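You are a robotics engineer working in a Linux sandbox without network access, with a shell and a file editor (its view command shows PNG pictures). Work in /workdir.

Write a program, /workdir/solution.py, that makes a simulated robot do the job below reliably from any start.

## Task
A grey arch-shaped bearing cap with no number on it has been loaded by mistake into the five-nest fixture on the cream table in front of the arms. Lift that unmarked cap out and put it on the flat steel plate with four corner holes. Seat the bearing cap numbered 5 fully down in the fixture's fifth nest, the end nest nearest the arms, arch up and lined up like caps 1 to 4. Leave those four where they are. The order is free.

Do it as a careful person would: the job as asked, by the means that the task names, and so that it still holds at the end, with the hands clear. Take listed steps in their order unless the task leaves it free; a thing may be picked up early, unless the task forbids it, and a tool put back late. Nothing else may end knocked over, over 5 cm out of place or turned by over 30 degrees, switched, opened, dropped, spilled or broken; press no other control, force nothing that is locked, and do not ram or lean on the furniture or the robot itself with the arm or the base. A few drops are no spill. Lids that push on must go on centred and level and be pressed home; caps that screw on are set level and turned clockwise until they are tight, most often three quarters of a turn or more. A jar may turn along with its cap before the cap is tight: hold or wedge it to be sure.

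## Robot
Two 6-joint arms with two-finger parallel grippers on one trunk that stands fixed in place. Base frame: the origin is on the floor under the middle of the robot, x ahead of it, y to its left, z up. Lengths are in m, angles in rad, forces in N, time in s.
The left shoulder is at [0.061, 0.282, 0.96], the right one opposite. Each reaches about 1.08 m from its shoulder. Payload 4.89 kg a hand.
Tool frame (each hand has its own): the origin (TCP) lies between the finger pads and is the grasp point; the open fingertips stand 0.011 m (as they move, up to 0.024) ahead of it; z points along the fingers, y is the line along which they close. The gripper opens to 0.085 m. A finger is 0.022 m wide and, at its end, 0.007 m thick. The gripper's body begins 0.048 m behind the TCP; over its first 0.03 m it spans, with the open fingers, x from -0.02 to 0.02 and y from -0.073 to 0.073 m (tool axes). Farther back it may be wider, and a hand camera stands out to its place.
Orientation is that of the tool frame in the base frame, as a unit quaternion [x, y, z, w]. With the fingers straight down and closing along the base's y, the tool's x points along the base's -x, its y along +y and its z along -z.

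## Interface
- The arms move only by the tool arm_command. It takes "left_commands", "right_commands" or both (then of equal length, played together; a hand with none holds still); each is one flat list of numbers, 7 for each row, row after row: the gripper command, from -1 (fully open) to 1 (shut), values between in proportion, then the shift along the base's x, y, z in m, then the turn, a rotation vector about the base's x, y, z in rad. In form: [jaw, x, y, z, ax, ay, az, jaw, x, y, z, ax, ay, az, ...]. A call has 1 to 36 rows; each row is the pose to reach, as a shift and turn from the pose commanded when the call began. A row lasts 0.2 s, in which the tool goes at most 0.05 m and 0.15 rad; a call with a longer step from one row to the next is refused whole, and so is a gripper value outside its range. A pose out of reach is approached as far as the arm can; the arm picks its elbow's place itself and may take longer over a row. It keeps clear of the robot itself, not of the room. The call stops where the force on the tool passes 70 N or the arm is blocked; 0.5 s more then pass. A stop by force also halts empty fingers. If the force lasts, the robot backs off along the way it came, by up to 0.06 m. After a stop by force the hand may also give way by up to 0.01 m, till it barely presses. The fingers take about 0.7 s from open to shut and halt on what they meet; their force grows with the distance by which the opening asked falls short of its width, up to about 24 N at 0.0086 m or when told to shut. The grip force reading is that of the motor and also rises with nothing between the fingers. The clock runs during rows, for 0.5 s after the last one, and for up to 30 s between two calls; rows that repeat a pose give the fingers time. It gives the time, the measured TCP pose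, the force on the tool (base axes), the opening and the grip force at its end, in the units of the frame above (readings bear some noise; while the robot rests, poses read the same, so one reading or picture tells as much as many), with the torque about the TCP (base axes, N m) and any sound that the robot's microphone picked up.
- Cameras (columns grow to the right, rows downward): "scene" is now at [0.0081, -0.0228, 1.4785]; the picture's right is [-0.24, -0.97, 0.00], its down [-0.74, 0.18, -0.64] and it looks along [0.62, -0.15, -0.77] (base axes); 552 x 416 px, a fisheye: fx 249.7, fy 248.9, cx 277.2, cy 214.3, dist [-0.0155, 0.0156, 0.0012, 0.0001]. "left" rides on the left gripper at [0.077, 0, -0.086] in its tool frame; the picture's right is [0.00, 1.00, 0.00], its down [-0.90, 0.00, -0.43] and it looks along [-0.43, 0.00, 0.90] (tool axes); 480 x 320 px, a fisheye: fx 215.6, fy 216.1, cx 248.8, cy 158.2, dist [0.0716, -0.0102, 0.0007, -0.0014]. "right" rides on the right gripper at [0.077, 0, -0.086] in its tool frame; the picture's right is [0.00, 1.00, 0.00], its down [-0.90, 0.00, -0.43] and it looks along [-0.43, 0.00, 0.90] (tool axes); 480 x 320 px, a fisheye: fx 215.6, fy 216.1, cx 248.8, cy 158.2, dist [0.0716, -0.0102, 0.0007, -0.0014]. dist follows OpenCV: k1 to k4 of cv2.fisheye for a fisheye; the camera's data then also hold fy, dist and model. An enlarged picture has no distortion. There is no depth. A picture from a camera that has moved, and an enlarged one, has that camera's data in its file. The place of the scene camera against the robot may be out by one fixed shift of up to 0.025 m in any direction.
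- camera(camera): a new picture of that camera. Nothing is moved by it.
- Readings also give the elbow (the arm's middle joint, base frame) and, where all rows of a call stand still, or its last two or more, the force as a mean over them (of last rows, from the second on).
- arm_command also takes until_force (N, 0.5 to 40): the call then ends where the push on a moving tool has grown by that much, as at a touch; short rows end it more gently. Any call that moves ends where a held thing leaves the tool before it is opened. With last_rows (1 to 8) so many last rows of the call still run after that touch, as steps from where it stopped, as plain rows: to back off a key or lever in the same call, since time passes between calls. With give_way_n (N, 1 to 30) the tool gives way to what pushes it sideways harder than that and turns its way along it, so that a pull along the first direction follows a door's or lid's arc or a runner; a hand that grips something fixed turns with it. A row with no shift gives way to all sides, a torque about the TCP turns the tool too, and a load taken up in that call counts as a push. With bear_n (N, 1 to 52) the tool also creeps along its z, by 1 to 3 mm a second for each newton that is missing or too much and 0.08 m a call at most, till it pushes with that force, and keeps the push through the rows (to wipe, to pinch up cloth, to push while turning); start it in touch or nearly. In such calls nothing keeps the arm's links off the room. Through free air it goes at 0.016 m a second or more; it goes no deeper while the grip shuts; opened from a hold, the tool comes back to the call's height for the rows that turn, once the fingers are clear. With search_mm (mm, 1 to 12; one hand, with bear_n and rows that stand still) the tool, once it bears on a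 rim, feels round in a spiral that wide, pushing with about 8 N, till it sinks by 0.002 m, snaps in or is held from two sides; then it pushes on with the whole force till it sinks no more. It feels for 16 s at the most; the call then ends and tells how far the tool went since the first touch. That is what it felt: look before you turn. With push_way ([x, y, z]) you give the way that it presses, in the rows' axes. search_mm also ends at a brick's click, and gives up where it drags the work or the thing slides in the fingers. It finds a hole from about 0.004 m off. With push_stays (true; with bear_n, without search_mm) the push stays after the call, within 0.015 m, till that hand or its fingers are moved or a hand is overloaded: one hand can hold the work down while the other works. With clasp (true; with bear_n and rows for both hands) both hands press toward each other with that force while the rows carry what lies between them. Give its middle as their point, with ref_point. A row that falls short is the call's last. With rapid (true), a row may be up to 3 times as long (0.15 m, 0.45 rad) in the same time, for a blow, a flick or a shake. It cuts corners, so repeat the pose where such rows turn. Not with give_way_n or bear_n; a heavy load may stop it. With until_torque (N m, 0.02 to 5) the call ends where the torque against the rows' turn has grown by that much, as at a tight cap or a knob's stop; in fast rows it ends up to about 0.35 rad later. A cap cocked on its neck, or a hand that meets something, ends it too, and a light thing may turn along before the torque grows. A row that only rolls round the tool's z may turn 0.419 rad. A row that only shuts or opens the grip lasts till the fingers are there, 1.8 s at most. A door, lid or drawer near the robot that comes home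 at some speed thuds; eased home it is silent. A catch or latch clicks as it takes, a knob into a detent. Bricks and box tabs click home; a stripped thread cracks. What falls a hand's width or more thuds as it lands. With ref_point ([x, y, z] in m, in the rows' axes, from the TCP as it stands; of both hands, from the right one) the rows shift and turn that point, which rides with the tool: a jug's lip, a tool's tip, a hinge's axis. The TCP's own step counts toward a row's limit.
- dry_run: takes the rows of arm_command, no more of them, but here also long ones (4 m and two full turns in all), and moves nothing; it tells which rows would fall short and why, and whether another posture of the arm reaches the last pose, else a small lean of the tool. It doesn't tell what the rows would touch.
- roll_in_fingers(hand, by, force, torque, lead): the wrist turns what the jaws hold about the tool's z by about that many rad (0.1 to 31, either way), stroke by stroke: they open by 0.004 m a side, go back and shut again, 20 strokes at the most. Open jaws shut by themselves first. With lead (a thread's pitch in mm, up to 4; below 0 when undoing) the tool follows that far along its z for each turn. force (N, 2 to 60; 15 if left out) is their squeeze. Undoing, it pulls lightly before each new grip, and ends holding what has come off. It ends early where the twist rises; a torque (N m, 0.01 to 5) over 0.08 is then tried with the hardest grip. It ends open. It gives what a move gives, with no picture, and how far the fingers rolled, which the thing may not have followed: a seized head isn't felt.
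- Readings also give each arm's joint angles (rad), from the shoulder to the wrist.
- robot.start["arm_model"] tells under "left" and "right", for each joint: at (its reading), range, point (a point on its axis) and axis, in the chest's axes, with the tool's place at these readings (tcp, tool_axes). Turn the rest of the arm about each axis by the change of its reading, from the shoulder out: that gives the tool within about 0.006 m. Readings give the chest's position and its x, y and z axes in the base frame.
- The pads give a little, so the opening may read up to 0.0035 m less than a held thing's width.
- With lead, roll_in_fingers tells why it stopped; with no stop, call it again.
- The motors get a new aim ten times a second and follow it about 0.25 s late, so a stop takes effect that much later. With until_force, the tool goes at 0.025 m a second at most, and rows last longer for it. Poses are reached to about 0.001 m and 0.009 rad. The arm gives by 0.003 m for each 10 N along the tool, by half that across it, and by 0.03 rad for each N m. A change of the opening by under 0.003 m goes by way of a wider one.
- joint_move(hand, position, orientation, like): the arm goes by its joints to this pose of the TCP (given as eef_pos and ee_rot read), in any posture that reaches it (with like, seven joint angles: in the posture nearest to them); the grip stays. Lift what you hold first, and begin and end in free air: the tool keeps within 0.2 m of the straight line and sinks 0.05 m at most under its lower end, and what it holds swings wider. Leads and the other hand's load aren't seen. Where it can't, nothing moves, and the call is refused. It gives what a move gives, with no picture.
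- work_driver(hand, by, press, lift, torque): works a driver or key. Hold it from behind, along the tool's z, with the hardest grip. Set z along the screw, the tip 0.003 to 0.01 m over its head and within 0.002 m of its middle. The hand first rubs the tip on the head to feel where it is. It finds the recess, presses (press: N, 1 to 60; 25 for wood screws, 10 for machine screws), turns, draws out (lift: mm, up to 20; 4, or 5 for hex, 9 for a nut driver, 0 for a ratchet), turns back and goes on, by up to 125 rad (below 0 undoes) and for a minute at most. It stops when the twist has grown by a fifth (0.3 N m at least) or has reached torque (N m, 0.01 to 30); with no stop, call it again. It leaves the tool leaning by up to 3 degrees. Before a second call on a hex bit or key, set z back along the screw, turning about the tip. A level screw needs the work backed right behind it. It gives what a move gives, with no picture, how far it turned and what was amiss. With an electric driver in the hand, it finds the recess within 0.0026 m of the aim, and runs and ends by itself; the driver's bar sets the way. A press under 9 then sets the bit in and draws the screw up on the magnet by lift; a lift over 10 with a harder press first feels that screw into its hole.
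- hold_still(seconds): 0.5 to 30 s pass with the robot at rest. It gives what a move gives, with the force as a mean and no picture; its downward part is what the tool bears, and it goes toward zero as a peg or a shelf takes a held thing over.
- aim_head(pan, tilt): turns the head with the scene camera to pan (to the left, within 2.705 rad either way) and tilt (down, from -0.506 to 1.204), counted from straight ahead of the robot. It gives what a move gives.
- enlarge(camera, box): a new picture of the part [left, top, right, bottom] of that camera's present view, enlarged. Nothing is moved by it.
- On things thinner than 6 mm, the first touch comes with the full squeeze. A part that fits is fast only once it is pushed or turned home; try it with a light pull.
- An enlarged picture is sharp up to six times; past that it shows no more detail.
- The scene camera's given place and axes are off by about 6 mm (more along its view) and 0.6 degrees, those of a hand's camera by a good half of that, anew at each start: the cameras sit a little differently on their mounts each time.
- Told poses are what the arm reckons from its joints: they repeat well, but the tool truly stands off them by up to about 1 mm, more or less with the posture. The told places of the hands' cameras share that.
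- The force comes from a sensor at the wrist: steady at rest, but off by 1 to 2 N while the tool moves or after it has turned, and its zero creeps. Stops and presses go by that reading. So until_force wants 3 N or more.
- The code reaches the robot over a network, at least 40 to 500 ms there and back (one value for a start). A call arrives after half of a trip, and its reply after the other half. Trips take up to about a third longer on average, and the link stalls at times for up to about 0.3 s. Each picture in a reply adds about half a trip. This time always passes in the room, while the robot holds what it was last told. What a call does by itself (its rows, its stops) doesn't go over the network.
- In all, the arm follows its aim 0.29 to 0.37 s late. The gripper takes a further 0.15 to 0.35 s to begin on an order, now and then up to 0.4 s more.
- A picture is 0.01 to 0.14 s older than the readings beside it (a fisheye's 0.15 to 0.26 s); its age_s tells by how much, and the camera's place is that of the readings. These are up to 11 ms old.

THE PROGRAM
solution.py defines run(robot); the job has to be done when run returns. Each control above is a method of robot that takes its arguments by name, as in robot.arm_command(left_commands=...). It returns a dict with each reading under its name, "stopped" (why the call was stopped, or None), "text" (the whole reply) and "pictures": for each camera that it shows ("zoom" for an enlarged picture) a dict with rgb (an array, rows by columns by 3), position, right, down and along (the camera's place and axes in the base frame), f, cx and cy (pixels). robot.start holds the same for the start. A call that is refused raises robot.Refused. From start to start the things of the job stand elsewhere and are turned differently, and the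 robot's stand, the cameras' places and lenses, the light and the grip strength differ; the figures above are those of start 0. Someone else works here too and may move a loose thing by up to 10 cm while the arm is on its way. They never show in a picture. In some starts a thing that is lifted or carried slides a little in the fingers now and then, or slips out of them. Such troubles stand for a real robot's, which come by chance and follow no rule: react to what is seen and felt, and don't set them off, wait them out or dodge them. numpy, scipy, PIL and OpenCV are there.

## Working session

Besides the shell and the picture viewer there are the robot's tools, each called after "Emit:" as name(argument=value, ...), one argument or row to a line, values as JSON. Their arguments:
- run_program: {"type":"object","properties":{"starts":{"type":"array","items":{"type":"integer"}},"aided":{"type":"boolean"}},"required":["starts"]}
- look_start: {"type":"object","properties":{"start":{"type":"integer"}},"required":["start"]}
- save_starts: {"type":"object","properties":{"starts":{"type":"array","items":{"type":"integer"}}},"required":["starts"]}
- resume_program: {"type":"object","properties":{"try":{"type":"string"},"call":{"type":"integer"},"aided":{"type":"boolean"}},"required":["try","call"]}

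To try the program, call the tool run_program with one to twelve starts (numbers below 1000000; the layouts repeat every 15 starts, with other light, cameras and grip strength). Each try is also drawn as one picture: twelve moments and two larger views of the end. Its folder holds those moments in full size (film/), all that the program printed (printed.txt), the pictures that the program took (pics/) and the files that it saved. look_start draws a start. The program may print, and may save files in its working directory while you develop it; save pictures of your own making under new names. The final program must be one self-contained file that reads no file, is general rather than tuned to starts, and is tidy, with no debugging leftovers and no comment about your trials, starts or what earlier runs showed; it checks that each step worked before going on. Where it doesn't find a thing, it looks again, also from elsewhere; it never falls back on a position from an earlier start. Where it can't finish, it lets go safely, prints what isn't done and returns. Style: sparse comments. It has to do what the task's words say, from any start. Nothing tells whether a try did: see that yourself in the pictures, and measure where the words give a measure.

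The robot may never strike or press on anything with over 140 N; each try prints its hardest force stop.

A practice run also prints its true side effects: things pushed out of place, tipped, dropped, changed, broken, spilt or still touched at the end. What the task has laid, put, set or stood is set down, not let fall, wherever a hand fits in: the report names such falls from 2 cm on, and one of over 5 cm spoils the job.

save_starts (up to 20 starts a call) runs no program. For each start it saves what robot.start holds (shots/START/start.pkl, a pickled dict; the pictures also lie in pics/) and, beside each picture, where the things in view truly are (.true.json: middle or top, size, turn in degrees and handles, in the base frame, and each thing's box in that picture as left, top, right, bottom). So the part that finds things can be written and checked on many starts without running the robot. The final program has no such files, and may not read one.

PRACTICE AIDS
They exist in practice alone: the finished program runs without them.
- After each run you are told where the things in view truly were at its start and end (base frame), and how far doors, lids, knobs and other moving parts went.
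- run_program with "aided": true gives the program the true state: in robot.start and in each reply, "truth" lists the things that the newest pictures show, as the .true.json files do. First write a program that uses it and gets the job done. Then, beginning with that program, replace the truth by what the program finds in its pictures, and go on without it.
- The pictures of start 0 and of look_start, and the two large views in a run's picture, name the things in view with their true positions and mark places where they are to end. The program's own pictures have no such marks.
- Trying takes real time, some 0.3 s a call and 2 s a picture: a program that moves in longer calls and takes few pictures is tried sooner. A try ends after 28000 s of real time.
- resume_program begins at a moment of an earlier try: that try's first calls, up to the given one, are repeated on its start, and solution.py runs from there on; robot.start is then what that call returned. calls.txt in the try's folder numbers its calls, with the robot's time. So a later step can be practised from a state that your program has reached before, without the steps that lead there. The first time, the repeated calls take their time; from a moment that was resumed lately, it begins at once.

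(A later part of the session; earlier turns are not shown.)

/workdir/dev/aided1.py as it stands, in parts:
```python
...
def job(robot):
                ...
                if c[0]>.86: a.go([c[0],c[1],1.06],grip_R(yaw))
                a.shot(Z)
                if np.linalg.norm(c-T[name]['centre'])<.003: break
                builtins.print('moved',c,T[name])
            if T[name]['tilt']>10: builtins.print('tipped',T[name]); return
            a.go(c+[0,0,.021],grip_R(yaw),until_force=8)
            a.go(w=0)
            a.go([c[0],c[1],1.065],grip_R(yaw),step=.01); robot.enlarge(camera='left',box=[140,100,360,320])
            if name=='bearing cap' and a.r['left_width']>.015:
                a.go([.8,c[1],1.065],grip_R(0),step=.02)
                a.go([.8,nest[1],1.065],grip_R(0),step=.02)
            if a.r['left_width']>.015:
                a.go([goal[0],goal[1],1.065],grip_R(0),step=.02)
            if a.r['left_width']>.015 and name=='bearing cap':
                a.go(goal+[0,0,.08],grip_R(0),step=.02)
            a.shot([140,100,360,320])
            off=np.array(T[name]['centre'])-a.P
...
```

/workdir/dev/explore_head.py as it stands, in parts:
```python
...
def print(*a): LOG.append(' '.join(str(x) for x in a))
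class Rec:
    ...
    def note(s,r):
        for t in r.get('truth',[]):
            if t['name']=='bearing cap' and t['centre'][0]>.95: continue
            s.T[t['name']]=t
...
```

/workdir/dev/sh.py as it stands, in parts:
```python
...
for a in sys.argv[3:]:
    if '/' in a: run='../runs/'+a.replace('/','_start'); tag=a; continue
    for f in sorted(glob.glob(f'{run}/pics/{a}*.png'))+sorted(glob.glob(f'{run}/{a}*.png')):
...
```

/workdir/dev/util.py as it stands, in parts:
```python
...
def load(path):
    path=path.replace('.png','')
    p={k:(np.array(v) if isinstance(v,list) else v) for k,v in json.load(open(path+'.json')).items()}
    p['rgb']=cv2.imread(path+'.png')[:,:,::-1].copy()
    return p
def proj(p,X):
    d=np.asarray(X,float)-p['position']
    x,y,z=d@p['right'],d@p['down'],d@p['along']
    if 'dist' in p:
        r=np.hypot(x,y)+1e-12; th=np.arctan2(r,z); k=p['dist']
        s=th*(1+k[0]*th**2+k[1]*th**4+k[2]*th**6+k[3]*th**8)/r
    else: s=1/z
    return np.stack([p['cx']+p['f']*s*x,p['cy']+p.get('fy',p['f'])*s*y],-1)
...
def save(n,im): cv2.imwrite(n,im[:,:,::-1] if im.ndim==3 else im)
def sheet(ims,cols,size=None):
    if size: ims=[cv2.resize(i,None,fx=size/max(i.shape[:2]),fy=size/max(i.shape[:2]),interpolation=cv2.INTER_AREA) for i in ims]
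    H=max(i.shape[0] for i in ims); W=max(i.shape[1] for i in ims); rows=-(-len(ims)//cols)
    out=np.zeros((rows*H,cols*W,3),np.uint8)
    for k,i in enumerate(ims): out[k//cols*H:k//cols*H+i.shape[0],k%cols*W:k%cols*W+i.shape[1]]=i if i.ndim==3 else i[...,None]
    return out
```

View /workdir/dev/t.png

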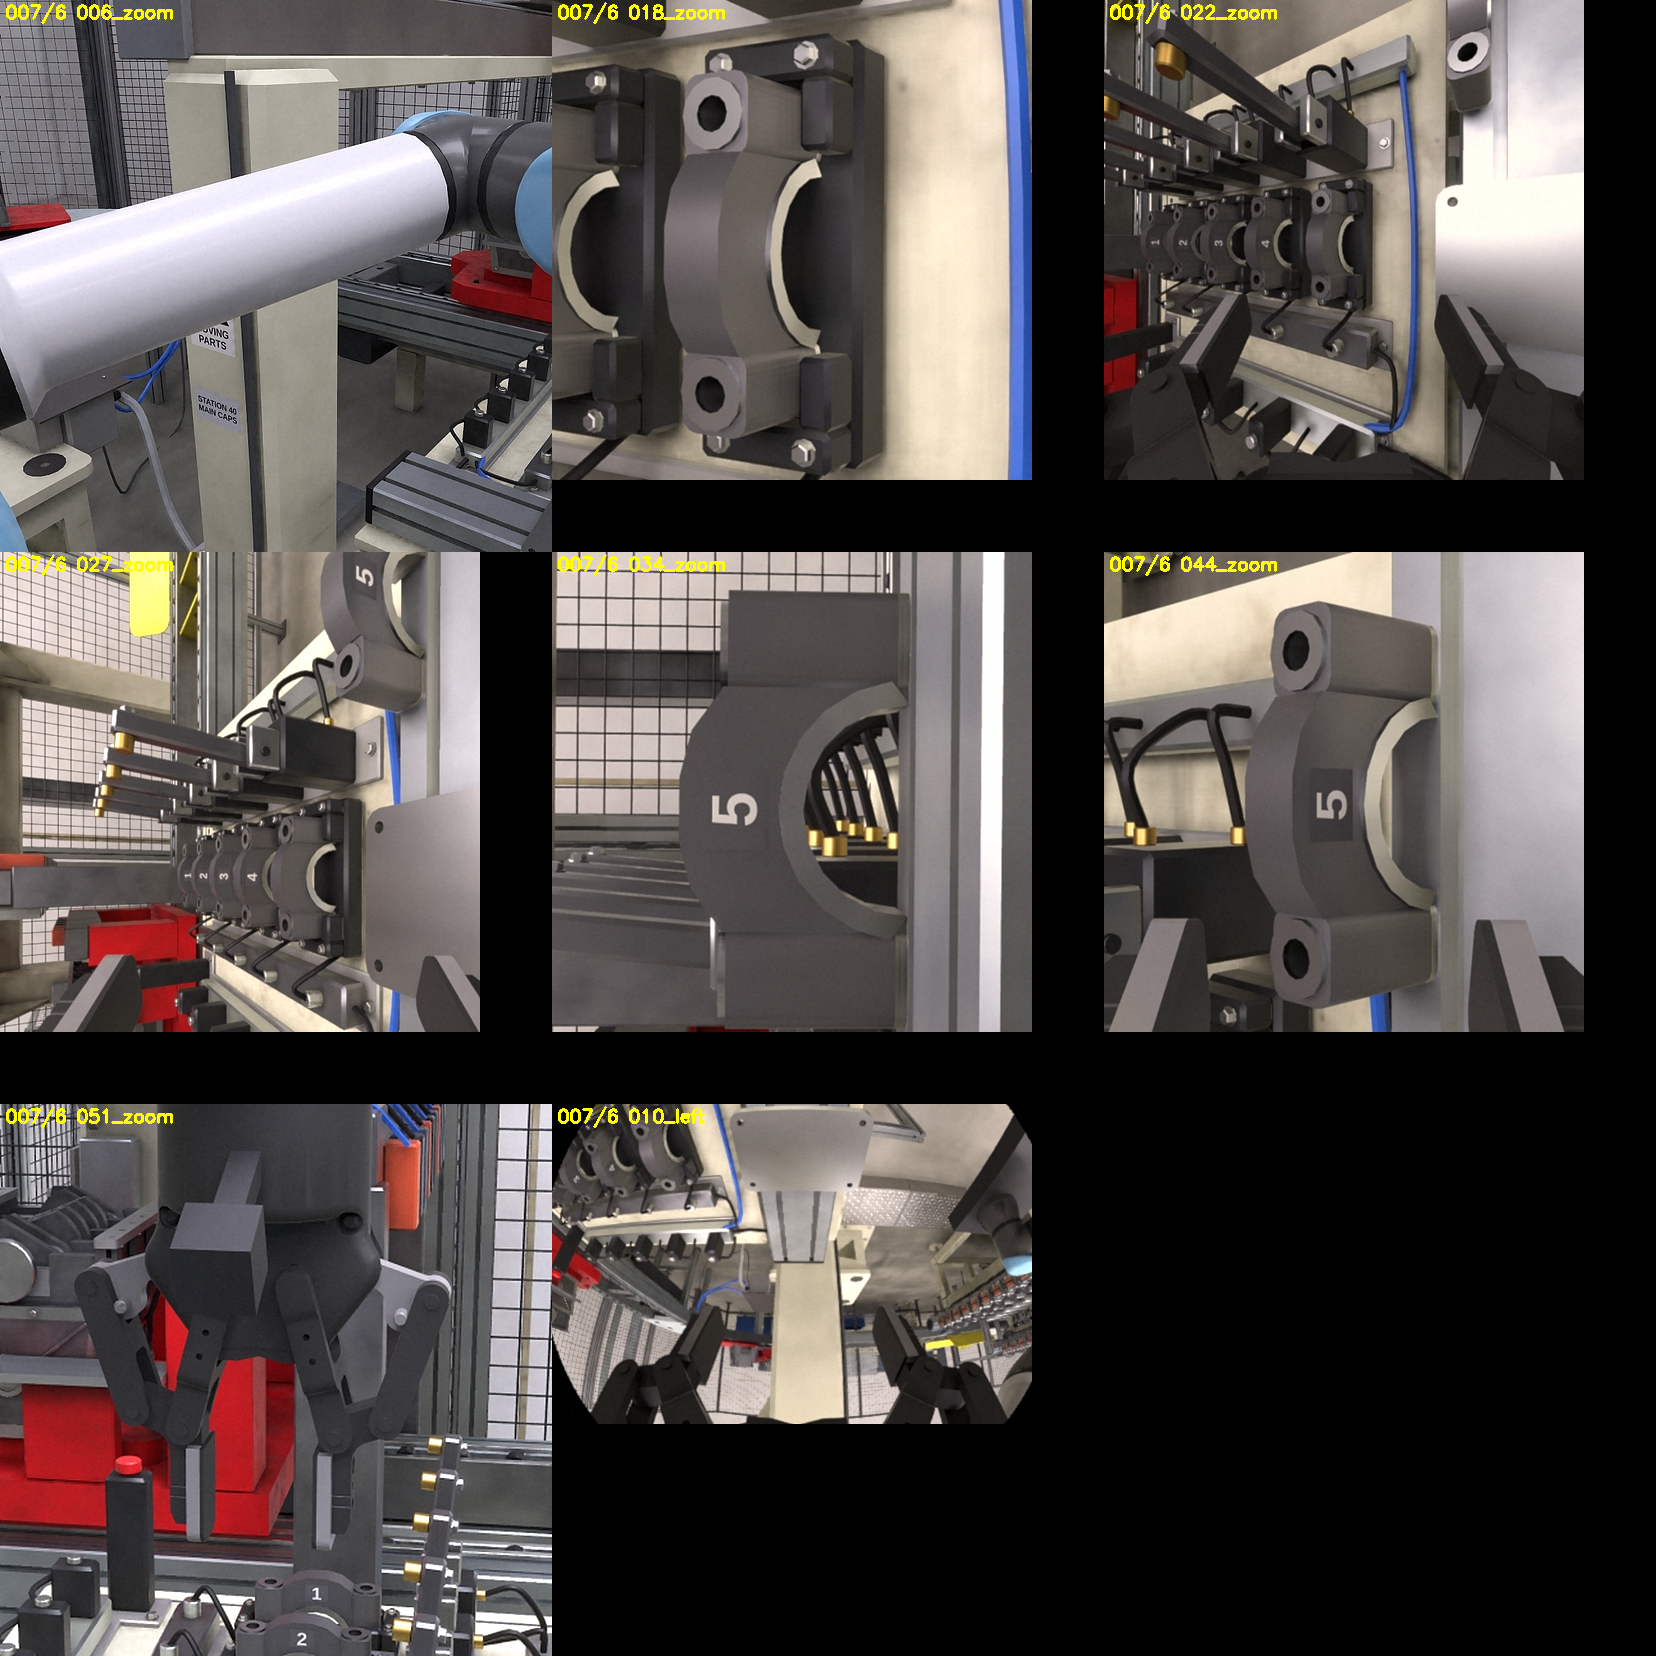

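```bash
cd /workdir/dev; cat > p1_vision.py <<'EOF'
"""Swaps the unmarked bearing cap in the fifth nest for cap 5, with the left arm."""
import itertools

import cv2
import numpy as np
from numpy.lib.stride_tricks import sliding_window_view
from numpy.linalg import inv, norm
from scipy.spatial.transform import Rotation

X, Y, Z = np.eye(3)
DEG = np.pi / 180

# Part sizes. A cap's frame lies under its middle: x across, y along, z up.
CAP_HALF = np.array([0.012, 0.056, 0.029])
CAP_MIDDLE = 0.029 * Z
CAP_HEIGHT, BORE, BOSS_Y, BOSS_HEIGHT = 0.058, 0.027, 0.044, 0.047
PLATE_HALF, PLATE_THICKNESS = np.array([0.075, 0.055]), 0.012
NEST_PITCH, NEST_DEPTH = 0.093, 0.016


# Poses are 4 x 4 matrices.

def shift(offset):
    pose = np.eye(4)
    pose[:3, 3] = offset
    return pose


def turn(rotvec):
    pose = np.eye(4)
    pose[:3, :3] = cv2.Rodrigues(np.array(rotvec, float))[0]
    return pose


def apply(pose, points):
    return np.asarray(points) @ pose[:3, :3].T + pose[:3, 3]


def rotvec_of(pose):
    return Rotation.from_matrix(pose[:3, :3]).as_rotvec()


def unit(vectors):
    return vectors / (norm(vectors, axis=-1, keepdims=True) + 1e-12)


def corners(xs, ys, zs):
    return np.array(list(itertools.product(xs, ys, zs)), float)


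# Edge models

class Shape:
    """Points on a part's edges. Flanks are lines on round faces, seen only as outlines."""

    def __init__(self, lines, flanks=(), solid=None, spacing=0.003):
        rows = []
        for line, normal in [(line, np.zeros(3)) for line in lines] + list(flanks):
            line = np.asarray(line, float)
            steps = np.diff(line, axis=0)
            ends = np.r_[0, np.cumsum(norm(steps, axis=1))]
            count = max(1, round(ends[-1] / spacing))
            for at in (np.arange(count) + 0.5) * ends[-1] / count:
                i = np.searchsorted(ends, at) - 1
                rows.append([line[i] + unit(steps[i]) * (at - ends[i]), unit(steps[i]), normal])
        self.points, self.tangents, self.normals = np.array(rows).transpose(1, 0, 2)
        self.middle = (self.points.min(0) + self.points.max(0)) / 2
        self.solid = solid

    def seen_from(self, eye):
        rays = unit(eye - self.points)
        seen = np.flatnonzero(abs((rays * self.normals).sum(1)) < 0.13)
        if self.solid:
            depths = np.geomspace(0.002, 0.11, 10)[:, None, None]
            seen = seen[~self.solid(self.points[seen] + depths * rays[seen]).any(0)]
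        return self.points[seen], self.tangents[seen]


def arc(middle, radius, first=X, second=Y, span=(0, 360)):
    angles = np.linspace(*span, 25)[:, None] * DEG
    return np.asarray(middle) + radius * (np.cos(angles) * first + np.sin(angles) * second)


def outline(middle, half_x, half_y, radius=0.0):
    bends = [arc(np.add(middle, [sx * (half_x - radius), sy * (half_y - radius), 0]), radius,
                 span=(90 * i, 90 * i + 90))
             for i, (sx, sy) in enumerate([(1, 1), (-1, 1), (-1, -1), (1, -1)])]
    return np.vstack(bends + [bends[0][:1]])


def inside_cap(points, margin=-0.0002):
    x, y, z = abs(points[..., 0]), abs(points[..., 1]), points[..., 2]
    radius = np.hypot(y, z)
    web = (x < 0.011 + margin) & (y < BOSS_Y) & (radius < CAP_HEIGHT + margin)
    boss = np.hypot(np.maximum(x - 0.007, 0), np.maximum(abs(y - BOSS_Y) - 0.007, 0))
    boss = (boss < 0.005 + margin) & (z < BOSS_HEIGHT + margin)
    return (z > -margin) & (radius > BORE - margin) & (web | boss)


def cap_edges():
    lines, flanks = [], []
    for side in (-1, 1):
        boss = side * BOSS_Y * Y
        lines += [arc(boss + 0.0485 * Z, radius) for radius in (0.0055, 0.0109)]
        lines += [outline(boss + z * Z, 0.012, 0.012, 0.005) for z in (0, BOSS_HEIGHT)]
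        lines += [arc(side * 0.011 * X, CAP_HEIGHT, Y, Z, (56.5, 123.5))]
        lines += [arc(side * 0.012 * X, radius, Y, Z, (3, 177)) for radius in (BORE, 0.033)]
        lines += [corners([-0.007, 0.007], [side * 0.032], [0.0484])]
        for normal in arc(np.zeros(3), 1, span=(7.5, 367.5))[:-1]:
            foot = boss + 0.007 * np.sign(normal) + 0.005 * normal
            flanks.append(([foot, foot + BOSS_HEIGHT * Z], normal))
    return lines, flanks


def nest_edges():
    screws = [arc(at, 0.0042) for at in corners([-0.017, 0.017], [-0.065, 0.065], [0.017])]
    blocks = [outline(at, 0.006, 0.011)
              for at in corners([-0.02, 0.02], [-0.046, 0.046], [NEST_DEPTH])]
    stops = [outline([0, y, NEST_DEPTH], 0.026, 0.006) for y in (-0.064, 0.064)]
    return screws + blocks + stops + [corners([x], [-0.035, 0.035], [-0.002]) for x in (-0.028, 0.028)]


def fixture_shape():
    offsets = [i * NEST_PITCH * X for i in range(5)]
    lines = [line + at for at in offsets for line in cap_edges()[0] + nest_edges()[:4]]

    def solid(points):
        nearest = np.clip(np.round(points[..., :1] / NEST_PITCH), 0, 4)
        return inside_cap(points - nearest * NEST_PITCH * X)
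    return Shape(lines + nest_edges()[4:], solid=solid, spacing=0.005)


CAP = Shape(*cap_edges(), inside_cap)
ROUGH_CAP = Shape(*cap_edges(), inside_cap, 0.007)
NEST = Shape(nest_edges(), spacing=0.002)
FIXTURE = fixture_shape()
PLATE = Shape([outline(np.zeros(3), *PLATE_HALF, 0.012)]
              + [arc(at, 0.004) for at in corners([-0.063, 0.063], [-0.043, 0.043], [0])])


def fingertip(opening):
    """How far the fingertips stand ahead of the TCP."""
    return np.sqrt(0.0575 ** 2 - (opening / 2 - 0.0055) ** 2) - 0.033


def pad_shape(opening):
    tip = fingertip(opening)
    return Shape([corners([0.011], side * (opening / 2 + np.array([0, 0.005])),
                          [tip - 0.0375, tip])[[0, 1, 3, 2]] for side in (-1, 1)], spacing=0.001)


def gripper_parts(opening):
    """The gripper as convex blocks of eight corners each, in the tool frame."""
    half, tip = opening / 2, fingertip(opening)
    knuckle = 0.056 + 0.2 * opening
    finger = [(0.011, [(half, tip), (half + 0.007, tip),
                       (half, tip - 0.038), (half + 0.011, tip - 0.038)]),
              (0.014, [(half + 0.002, tip - 0.036), (half + 0.031, tip - 0.044),
                       (knuckle - 0.015, -0.072), (knuckle, -0.072)]),
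              (0.02, [(half + 0.002, tip - 0.038), (half + 0.014, tip - 0.038),
                      (0.006, -0.075), (0.02, -0.075)])]
    parts = [np.array([(x, side * y, z) for x in (-width, width) for y, z in section])
             for side in (-1, 1) for width, section in finger]
    return parts + [corners([-0.018, 0.018], [-0.036, 0.036], [-0.08, -0.048]),
                    corners([-0.035, 0.035], [-0.038, 0.038], [-0.2, -0.08]),
                    corners([-0.058, -0.03], [-0.018, 0.018], [-0.112, -0.068]),
                    corners([0.064, 0.101], [-0.014, 0.014], [-0.116, -0.08])]


# Vision

def edge_field(image, blur):
    """Edge direction, with its angle doubled, times a strength that saturates at 1."""
    level = np.log(cv2.GaussianBlur(image, (0, 0), blur) + 40)
    gx, gy = (cv2.Scharr(level, cv2.CV_32F, *order) / 32 for order in ((1, 0), (0, 1)))
    field = np.dstack([(gx * gx - gy * gy).mean(2), (2 * gx * gy).mean(2)])
    power = norm(field, axis=2)
    floor = max(0.015 ** 2, 6 * np.percentile(power, 35))
    return field / (power + floor)[..., None].astype(np.float32), np.sqrt(power)


def doubled(normals):
    return np.stack([normals[:, 0] ** 2 - normals[:, 1] ** 2, 2 * normals[:, 0] * normals[:, 1]], 1)


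def sample(image, pixels):
    return cv2.remap(image, pixels.astype(np.float32), None, cv2.INTER_LINEAR,
                     borderMode=cv2.BORDER_REPLICATE)


def camera_pose(picture):
    pose = shift(picture["position"])
    axes = np.column_stack([picture["right"], picture["down"], picture["along"]])
    pose[:3, :3] = Rotation.from_matrix(axes).as_matrix()
    return pose


class View:
    def __init__(self, picture, correction=np.eye(4)):
        self.picture = picture
        self.pose = camera_pose(picture) @ correction
        self.eye = self.pose[:3, 3]
        self.image = np.asarray(picture["rgb"], np.float32)
        self.field, self.slope = edge_field(self.image, 1.0)
        self.clear = np.zeros(self.slope.shape, np.uint8)
        self.clear[3:-3, 3:-3] = 1

    def project(self, points):
        lens = self.picture
        local = (points - self.eye) @ self.pose[:3, :3]
        if lens.get("model") == "fisheye":
            radius = norm(local[..., :2], axis=-1) + 1e-12
            angle = np.arctan2(radius, local[..., 2])
            scale = angle * np.polyval([*lens["dist"][::-1], 1], angle ** 2) / radius
        else:
            scale = 1 / np.maximum(local[..., 2], 0.005)
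        focal = [lens["f"], lens.get("fy", lens["f"])]
        return local[..., :2] * scale[..., None] * focal + [lens["cx"], lens["cy"]]

    def cover(self, block):
        points = (block[:, None] + block[None]).reshape(-1, 3) / 2
        hull = cv2.convexHull(self.project(points).round().astype(np.int32))
        cv2.fillConvexPoly(self.clear, hull, 0)
        cv2.polylines(self.clear, [hull], True, 0, 3)

    def match(self, shape, pose, slack):
        """Pairs the shape's edges with the picture's: rows of d(offset)/d(pose), offsets, weights."""
        points, tangents = shape.seen_from(apply(inv(pose), self.eye))
        pixels = self.project(apply(pose, points))
        clear = sample(self.clear, pixels[None])[0] > 0
        if not clear.any():
            return np.zeros((0, 6)), np.zeros(0), np.zeros(0)
        points, tangents, pixels = points[clear], tangents[clear], pixels[clear]
        motion = (self.project(apply(pose, points[:, None] + 1e-5 * np.eye(3)))
                  - pixels[:, None]) / 1e-5
        normals = unit(np.einsum("na,nab->nb", tangents, motion))[:, ::-1] * [1, -1]
        across = np.einsum("nab,nb->na", motion, normals)
        scale = np.median(norm(across, axis=1))
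        sigma = max(slack * scale, 0.9)
        steps = np.arange(-np.ceil(5 * sigma), np.ceil(5 * sigma) + 1) / 2
        probes = pixels[:, None] + steps[:, None] * normals[:, None]
        before, slope, after = (sample(self.slope, probes + d * normals[:, None]) for d in (-1, 0, 1))
        crest = np.clip(1 - abs(after - before) / np.maximum(2 * slope - before - after, 1e-9) / 2, 0, 1)
        aligned = np.einsum("nsc,nc->ns", sample(self.field, probes), doubled(normals))
        votes = crest * np.maximum(aligned, 0) ** 2 * np.exp(-0.5 * (steps / sigma) ** 2) / 2
        total = votes.sum(1)
        offsets = votes @ steps / (total + 1e-9) / scale
        return np.hstack([across, np.cross(points, across)]) / scale, offsets, np.minimum(2 * total, 1)


FREE = np.array([0.03, 0.03, 0.03, 0.6, 0.6, 0.6])
LEVEL = np.array([0.03, 0.03, 0.03, 1e-6, 1e-6, 0.6])
BETWEEN_PADS = np.array([0.0005, 0.03, 0.03, 0.6, 0.002, 0.01])


def fit(views, shape, pose, freedom, slack=0.002, rounds=16):
    """Draws the shape onto the pictures' edges. Gives the share of edges found, and the pose."""
    for width in np.geomspace(slack, 0.0004, rounds):
        rows, offsets, weights = map(np.concatenate, zip(*(v.match(shape, pose, width) for v in views)))
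        weighted = rows.T * weights
        step = np.linalg.solve(weighted @ rows + np.diag((0.01 / freedom) ** 2), weighted @ offsets)
        pose = pose @ shift(1.5 * step[:3]) @ turn(1.5 * step[3:])
    return weights.sum() / (len(weights) + 10 * len(views)), pose


def scan(view, shape, turns, spots, reach, cell):
    """Slides the turned shape about each spot, on the level. Gives likely poses, best first."""
    slide = int(reach / cell)
    size = int(1.5 * norm(shape.points - shape.middle, axis=1).max() / cell)
    ticks = np.arange(-slide - size, slide + size + 1, 0.5) * cell
    found = []
    for spot in spots:
        level = spot + ticks[None, :, None] * X + ticks[:, None, None] * Y
        field = edge_field(sample(view.image, view.project(level)), 1.0)[0]
        field *= sample(view.clear, view.project(level))[..., None]
        field = cv2.GaussianBlur(field, (0, 0), 1.6)[::2, ::2]
        field -= 0.7 * cv2.GaussianBlur(field, (0, 0), 4)
        windows = sliding_window_view(field.transpose(2, 0, 1).copy(), (2 * slide + 1,) * 2, (1, 2))
        for rotation in turns:
            pose = shift(spot) @ rotation @ shift(-shape.middle)
            points, tangents = shape.seen_from(apply(inv(pose), view.eye))
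            rays = apply(pose, np.stack([points, points + 1e-4 * tangents])) - view.eye
            flat = (view.eye - spot)[:2] + rays[..., :2] * (spot[2] - view.eye[2]) / rays[..., 2:]
            columns, rows = np.clip((flat[0] / cell).round().astype(int) + size, 0, 2 * size).T
            wanted = -doubled(unit(flat[1] - flat[0])).T.astype(np.float32)
            scores = np.tensordot(wanted, windows[:, rows, columns], 2) / len(points) ** 0.75
            row, column = np.unravel_index(scores.argmax(), scores.shape)
            found.append((scores.max(), shift(cell * np.array([column - slide, row - slide, 0])) @ pose))
    return [pose for _, pose in sorted(found, key=lambda item: -item[0])]
EOF
cat > vt.py <<'EOF'
import sys,glob,time,os
from util import load,save,sheet,tri,onplane,json,np,cv2,pickle,Rot
from p1_vision import *
np.set_printoptions(precision=4,suppress=True,linewidth=160)
def draw(v,items,k=2,mask=True):
    im=cv2.resize(v.picture['rgb'],None,fx=k,fy=k,interpolation=cv2.INTER_CUBIC)
    im=(255*(im/255.)**.7).astype(np.uint8)
    if mask:
        c,_=cv2.findContours(cv2.resize(v.clear,None,fx=k,fy=k),cv2.RETR_LIST,cv2.CHAIN_APPROX_SIMPLE); cv2.drawContours(im,c,-1,(0,160,255),1)
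    for sh,T in items:
        P,_=sh.seen_from(apply(inv(T),v.eye))
        for u in (v.project(apply(T,P))+.5)*k-.5: cv2.circle(im,tuple(int(x) for x in np.round(u*8)),7,(255,0,0),-1,cv2.LINE_AA,3)
    return im
def truth_pose(t):
    if 'top' in t: return shift(np.array(t['top'])-[.0005,0,0])
    y=((t['yaw']+90)%180-90)*DEG
    return shift(t['centre'])@turn(y*Z)@shift([0,0,.006 if 'plate' in t['name'] else -.029])
class Run:
    def __init__(s,name):
        s.dir='../runs/'+name.replace('/','_start'); L=json.load(open(s.dir+'/log.json'))
        fs=[f[:-4] for f in sorted(glob.glob(s.dir+'/pics/*.png')) if '/000_' not in f]
        s.pics=[]; last=None; i=0; T={}
        for l in L:
            if 'left_eef_pos' in l: last=l
            if l['call'] in('camera','enlarge'):
                T=dict(T)
                for t in l.get('truth',[]):
                    if not(t['name']=='bearing cap' and t['centre'][0]>.95): T[t['name']]=t
                p=load(fs[i]); p['id']=os.path.basename(fs[i]); p['state']=last; p['truth']=T; p['hand']=p['position'][0]>.2; i+=1; s.pics.append(p)
        ms=[inv(s.tool(p['state']))@camera_pose(p) for p in s.pics if p['hand']]
        s.mount=shift(np.median([m[:3,3] for m in ms],0))@turn(np.median([rotvec_of(m) for m in ms],0))
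        s.corr=np.eye(4)
    @staticmethod
    def tool(r): return shift(r['left_eef_pos'])@turn(Rot.from_quat(r['left_ee_rot']).as_rotvec())
    def get(s,id): return [p for p in s.pics if p['id'].startswith(id)][0]
    def view(s,p,mask=True):
        if isinstance(p,str): p=s.get(p)
        if not p['hand']: return View(p)
        v=View(p,s.corr); v.tool=camera_pose(p)@inv(s.mount); v.w=p['state']['left_width']
        if mask:
            for b in gripper_parts(v.w)[:7]: v.cover(apply(v.tool,b))
        return v
EOF
cat > a.py <<'EOF'
from vt import *
from scipy.optimize import least_squares
rs={n:Run(n) for n in ('005/6','006/6','007/6')}
print(rs['005/6'].mount)
print([p['id'] for p in rs['005/6'].pics])
C5=shift([.75,.01,.99]); CU=shift([.8875,.17,.952])
obs=[('005/6','014',CU),('005/6','039',C5),('006/6','022',C5),('006/6','028',CU),('007/6','018',CU),('007/6','034',C5),('007/6','044',C5)]
rel=[];ims=[]
for n,i,T in obs:
    v=rs[n].view(i); s,F=fit([v],CAP,T,LEVEL,.004,30); print(n,i,round(s,2),F[:3,3]-T[:3,3]); rel.append((camera_pose(v.picture),F,T))
def f(x):
    c=shift(x[:3])@turn(x[3:]); return np.concatenate([((apply(C@c@inv(C)@F,CAP_MIDDLE)-apply(T,CAP_MIDDLE))@C[:3,:3])*[1,1,.3] for C,F,T in rel]+[x[3:]*.05])
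s=least_squares(f,np.zeros(6)); print(s.x,s.fun.reshape(-1,3))
corr=shift(s.x[:3])@turn(s.x[3:]); np.save('corr6.npy',corr)
for r in rs.values(): r.corr=corr
for n,i,T in obs[4:]:
    v=rs[n].view(i); ims.append(draw(v,[(CAP,fit([v],CAP,T,LEVEL)[1])],1.5))
v=rs['005/6'].view('034'); ims.append(draw(v,[(NEST,CU),(pad_shape(v.w),v.tool)],1.5))
v=rs['005/6'].view('009'); ims.append(draw(v,[(PLATE,shift([.7,.18,1.002])),(pad_shape(v.w),v.tool)],1.5))
v=rs['005/6'].view('019'); ims.append(draw(v,[(CAP,fit([v],CAP,truth_pose(v.picture['truth']['unmarked bearing cap']),BETWEEN_PADS)[1])],1.5))
save('t.png',sheet(ims,3))
EOF
python3 a.py
```

```text
[[-0.0007 -0.903  -0.4295  0.0765]
 [ 1.     -0.0005 -0.0007 -0.0001]
 [ 0.0004 -0.4295  0.903  -0.0859]
 [ 0.      0.      0.      1.    ]]
['005_scene', '006_zoom', '008_left', '010_zoom', '013_left', '015_zoom', '020_zoom', '023_left', '024_zoom', '030_left', '031_zoom', '035_left', '036_zoom', '040_left', '041_zoom', '046_zoom', '053_left', '054_zoom', '060_left', '062_zoom', '066_zoom']Traceback (most recent call last):
  File "/workdir/dev/a.py", line 10, in <module>
    v=rs[n].view(i); s,F=fit([v],CAP,T,LEVEL,.004,30); print(n,i,round(s,2),F[:3,3]-T[:3,3]); rel.append((camera_pose(v.picture),F,T))
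  File "/workdir/dev/vt.py", line 37, in view
    if isinstance(p,str): p=s.get(p)
                            ~~~~~^^^
  File "/workdir/dev/vt.py", line 35, in get
    def get(s,id): return [p for p in s.pics if p['id'].startswith(id)][0]
                          ~~~~~~~~~~~~~~~~~~~~~~~~~~~~~~~~~~~~~~~~~~~~~^^^
IndexError: list index out of range
```

View /workdir/dev/t.png

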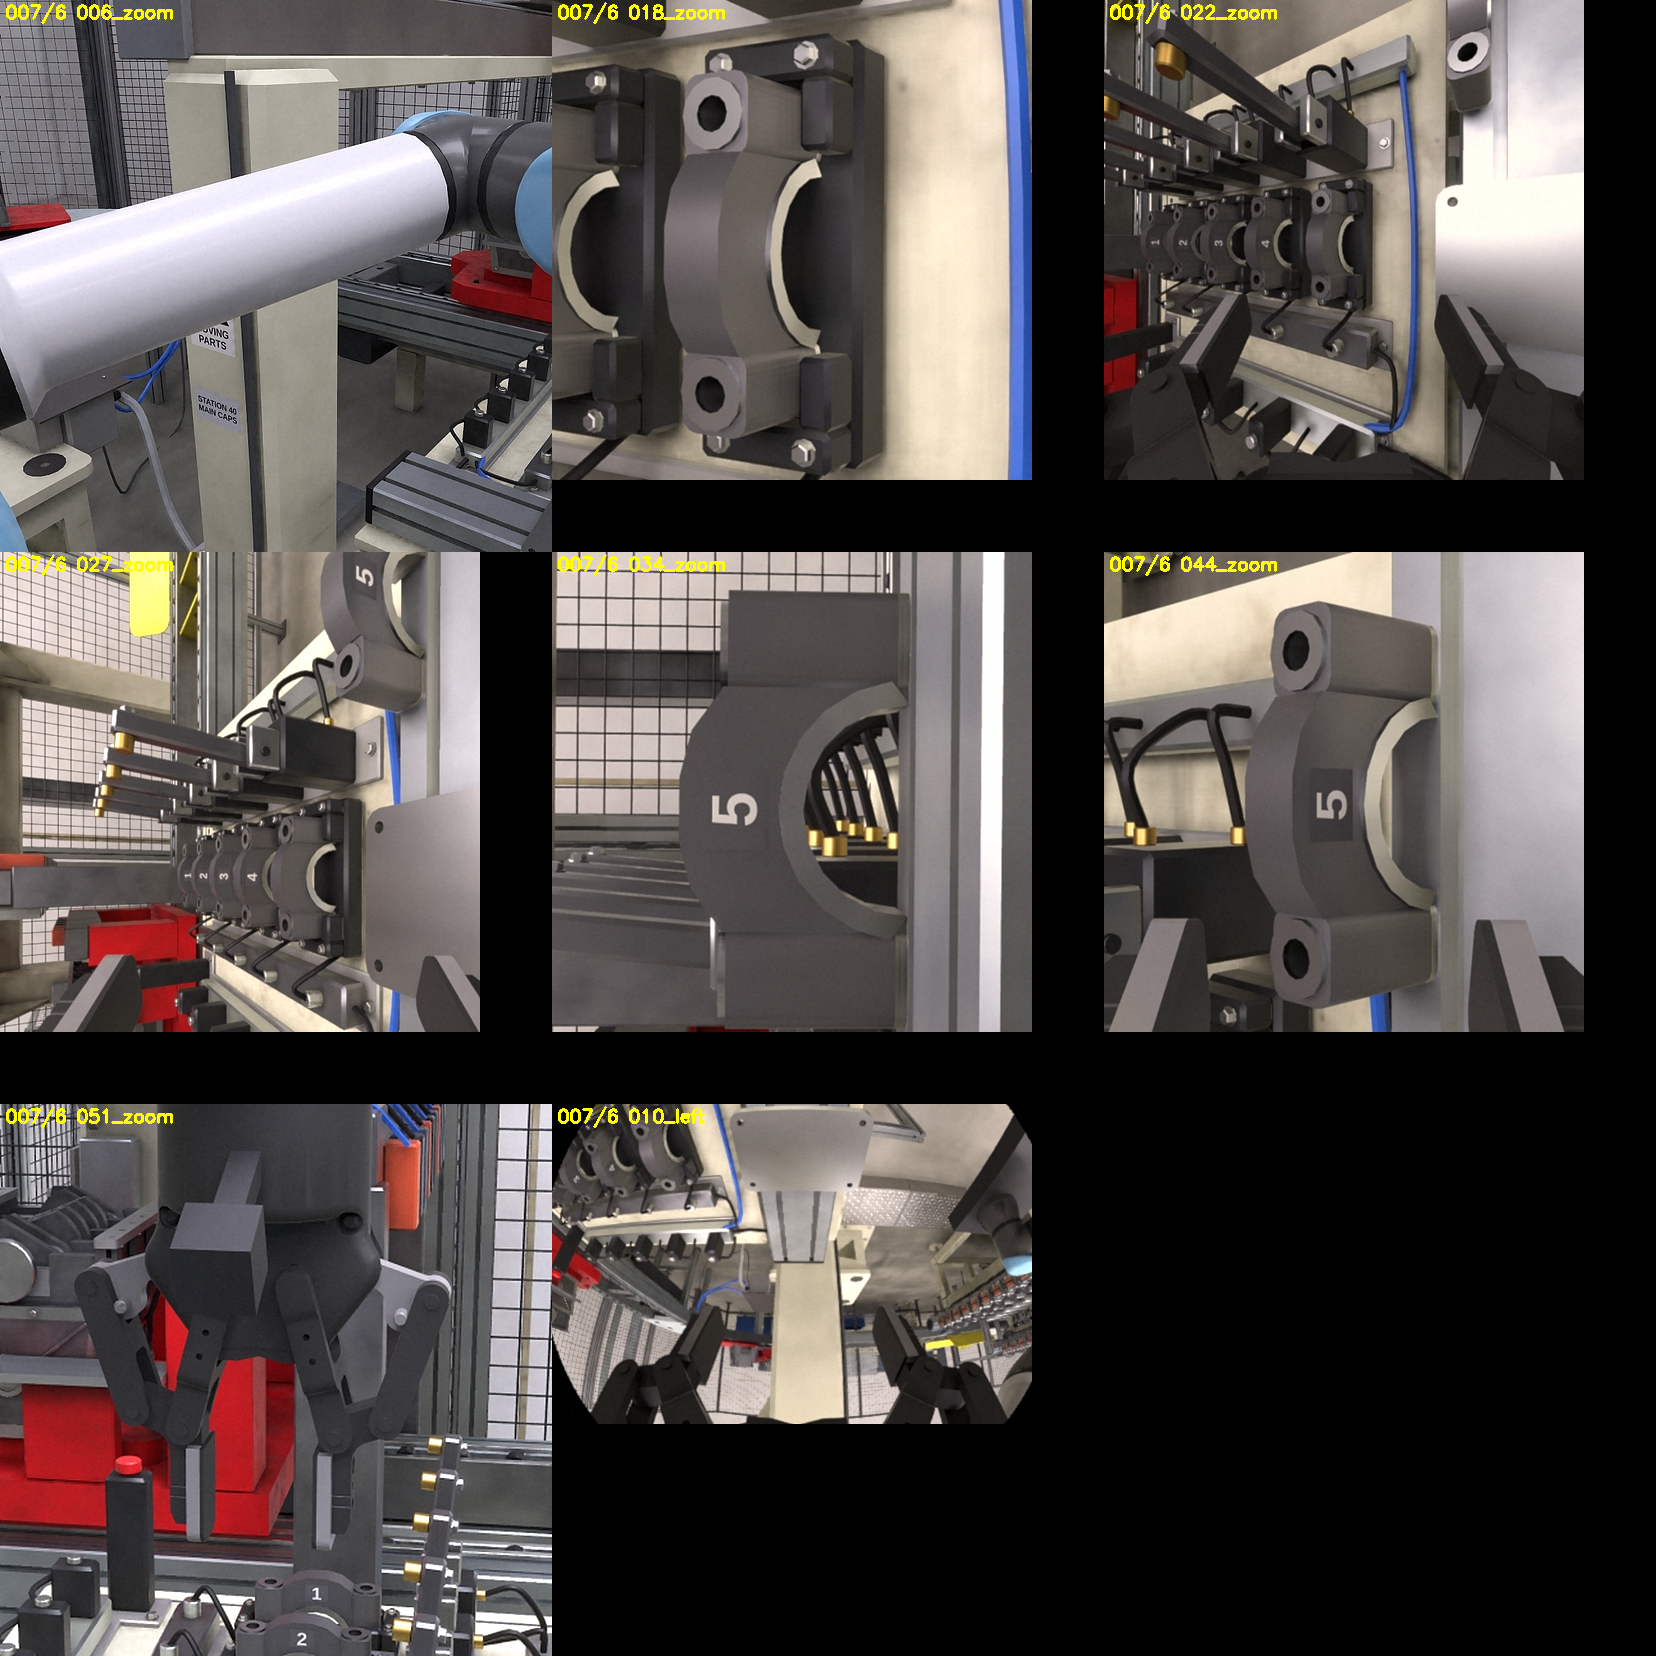

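```bash
cd /workdir/dev; rm t.png; sed -i "s/('005\/6','014'/('005\/6','015'/; s/('005\/6','039'/('005\/6','041'/; s/\['005\/6'\].view('034')/['005\/6'].view('036')/; s/view('009')/view('010')/; s/view('019')/view('020')/; /^print/d" a.py; python3 a.py
```

```text
005/6 015 0.57 [0.0008 0.0035 0.0021]
005/6 041 0.62 [0.0015 0.0043 0.0016]
006/6 022 0.65 [0.0012 0.0036 0.0001]
006/6 028 0.6 [0.0008 0.0031 0.004 ]
007/6 018 0.6 [-0.0022  0.0035  0.004 ]
007/6 034 0.65 [-0.0083  0.0042  0.0002]
007/6 044 0.7 [-0.0022  0.0035  0.0029]
[ 0.0021 -0.0039  0.0036 -0.0005 -0.0061 -0.0059] [[ 0.0003 -0.0003  0.0004]
 [-0.0004  0.0005  0.0006]
 [-0.0005 -0.0001  0.001 ]
 [-0.0004 -0.0001 -0.0003]
 [ 0.0003 -0.0002 -0.0003]
 [ 0.0005  0.0005 -0.0014]
 [ 0.0001 -0.0003 -0.    ]
 [-0.     -0.0003 -0.0003]]
```

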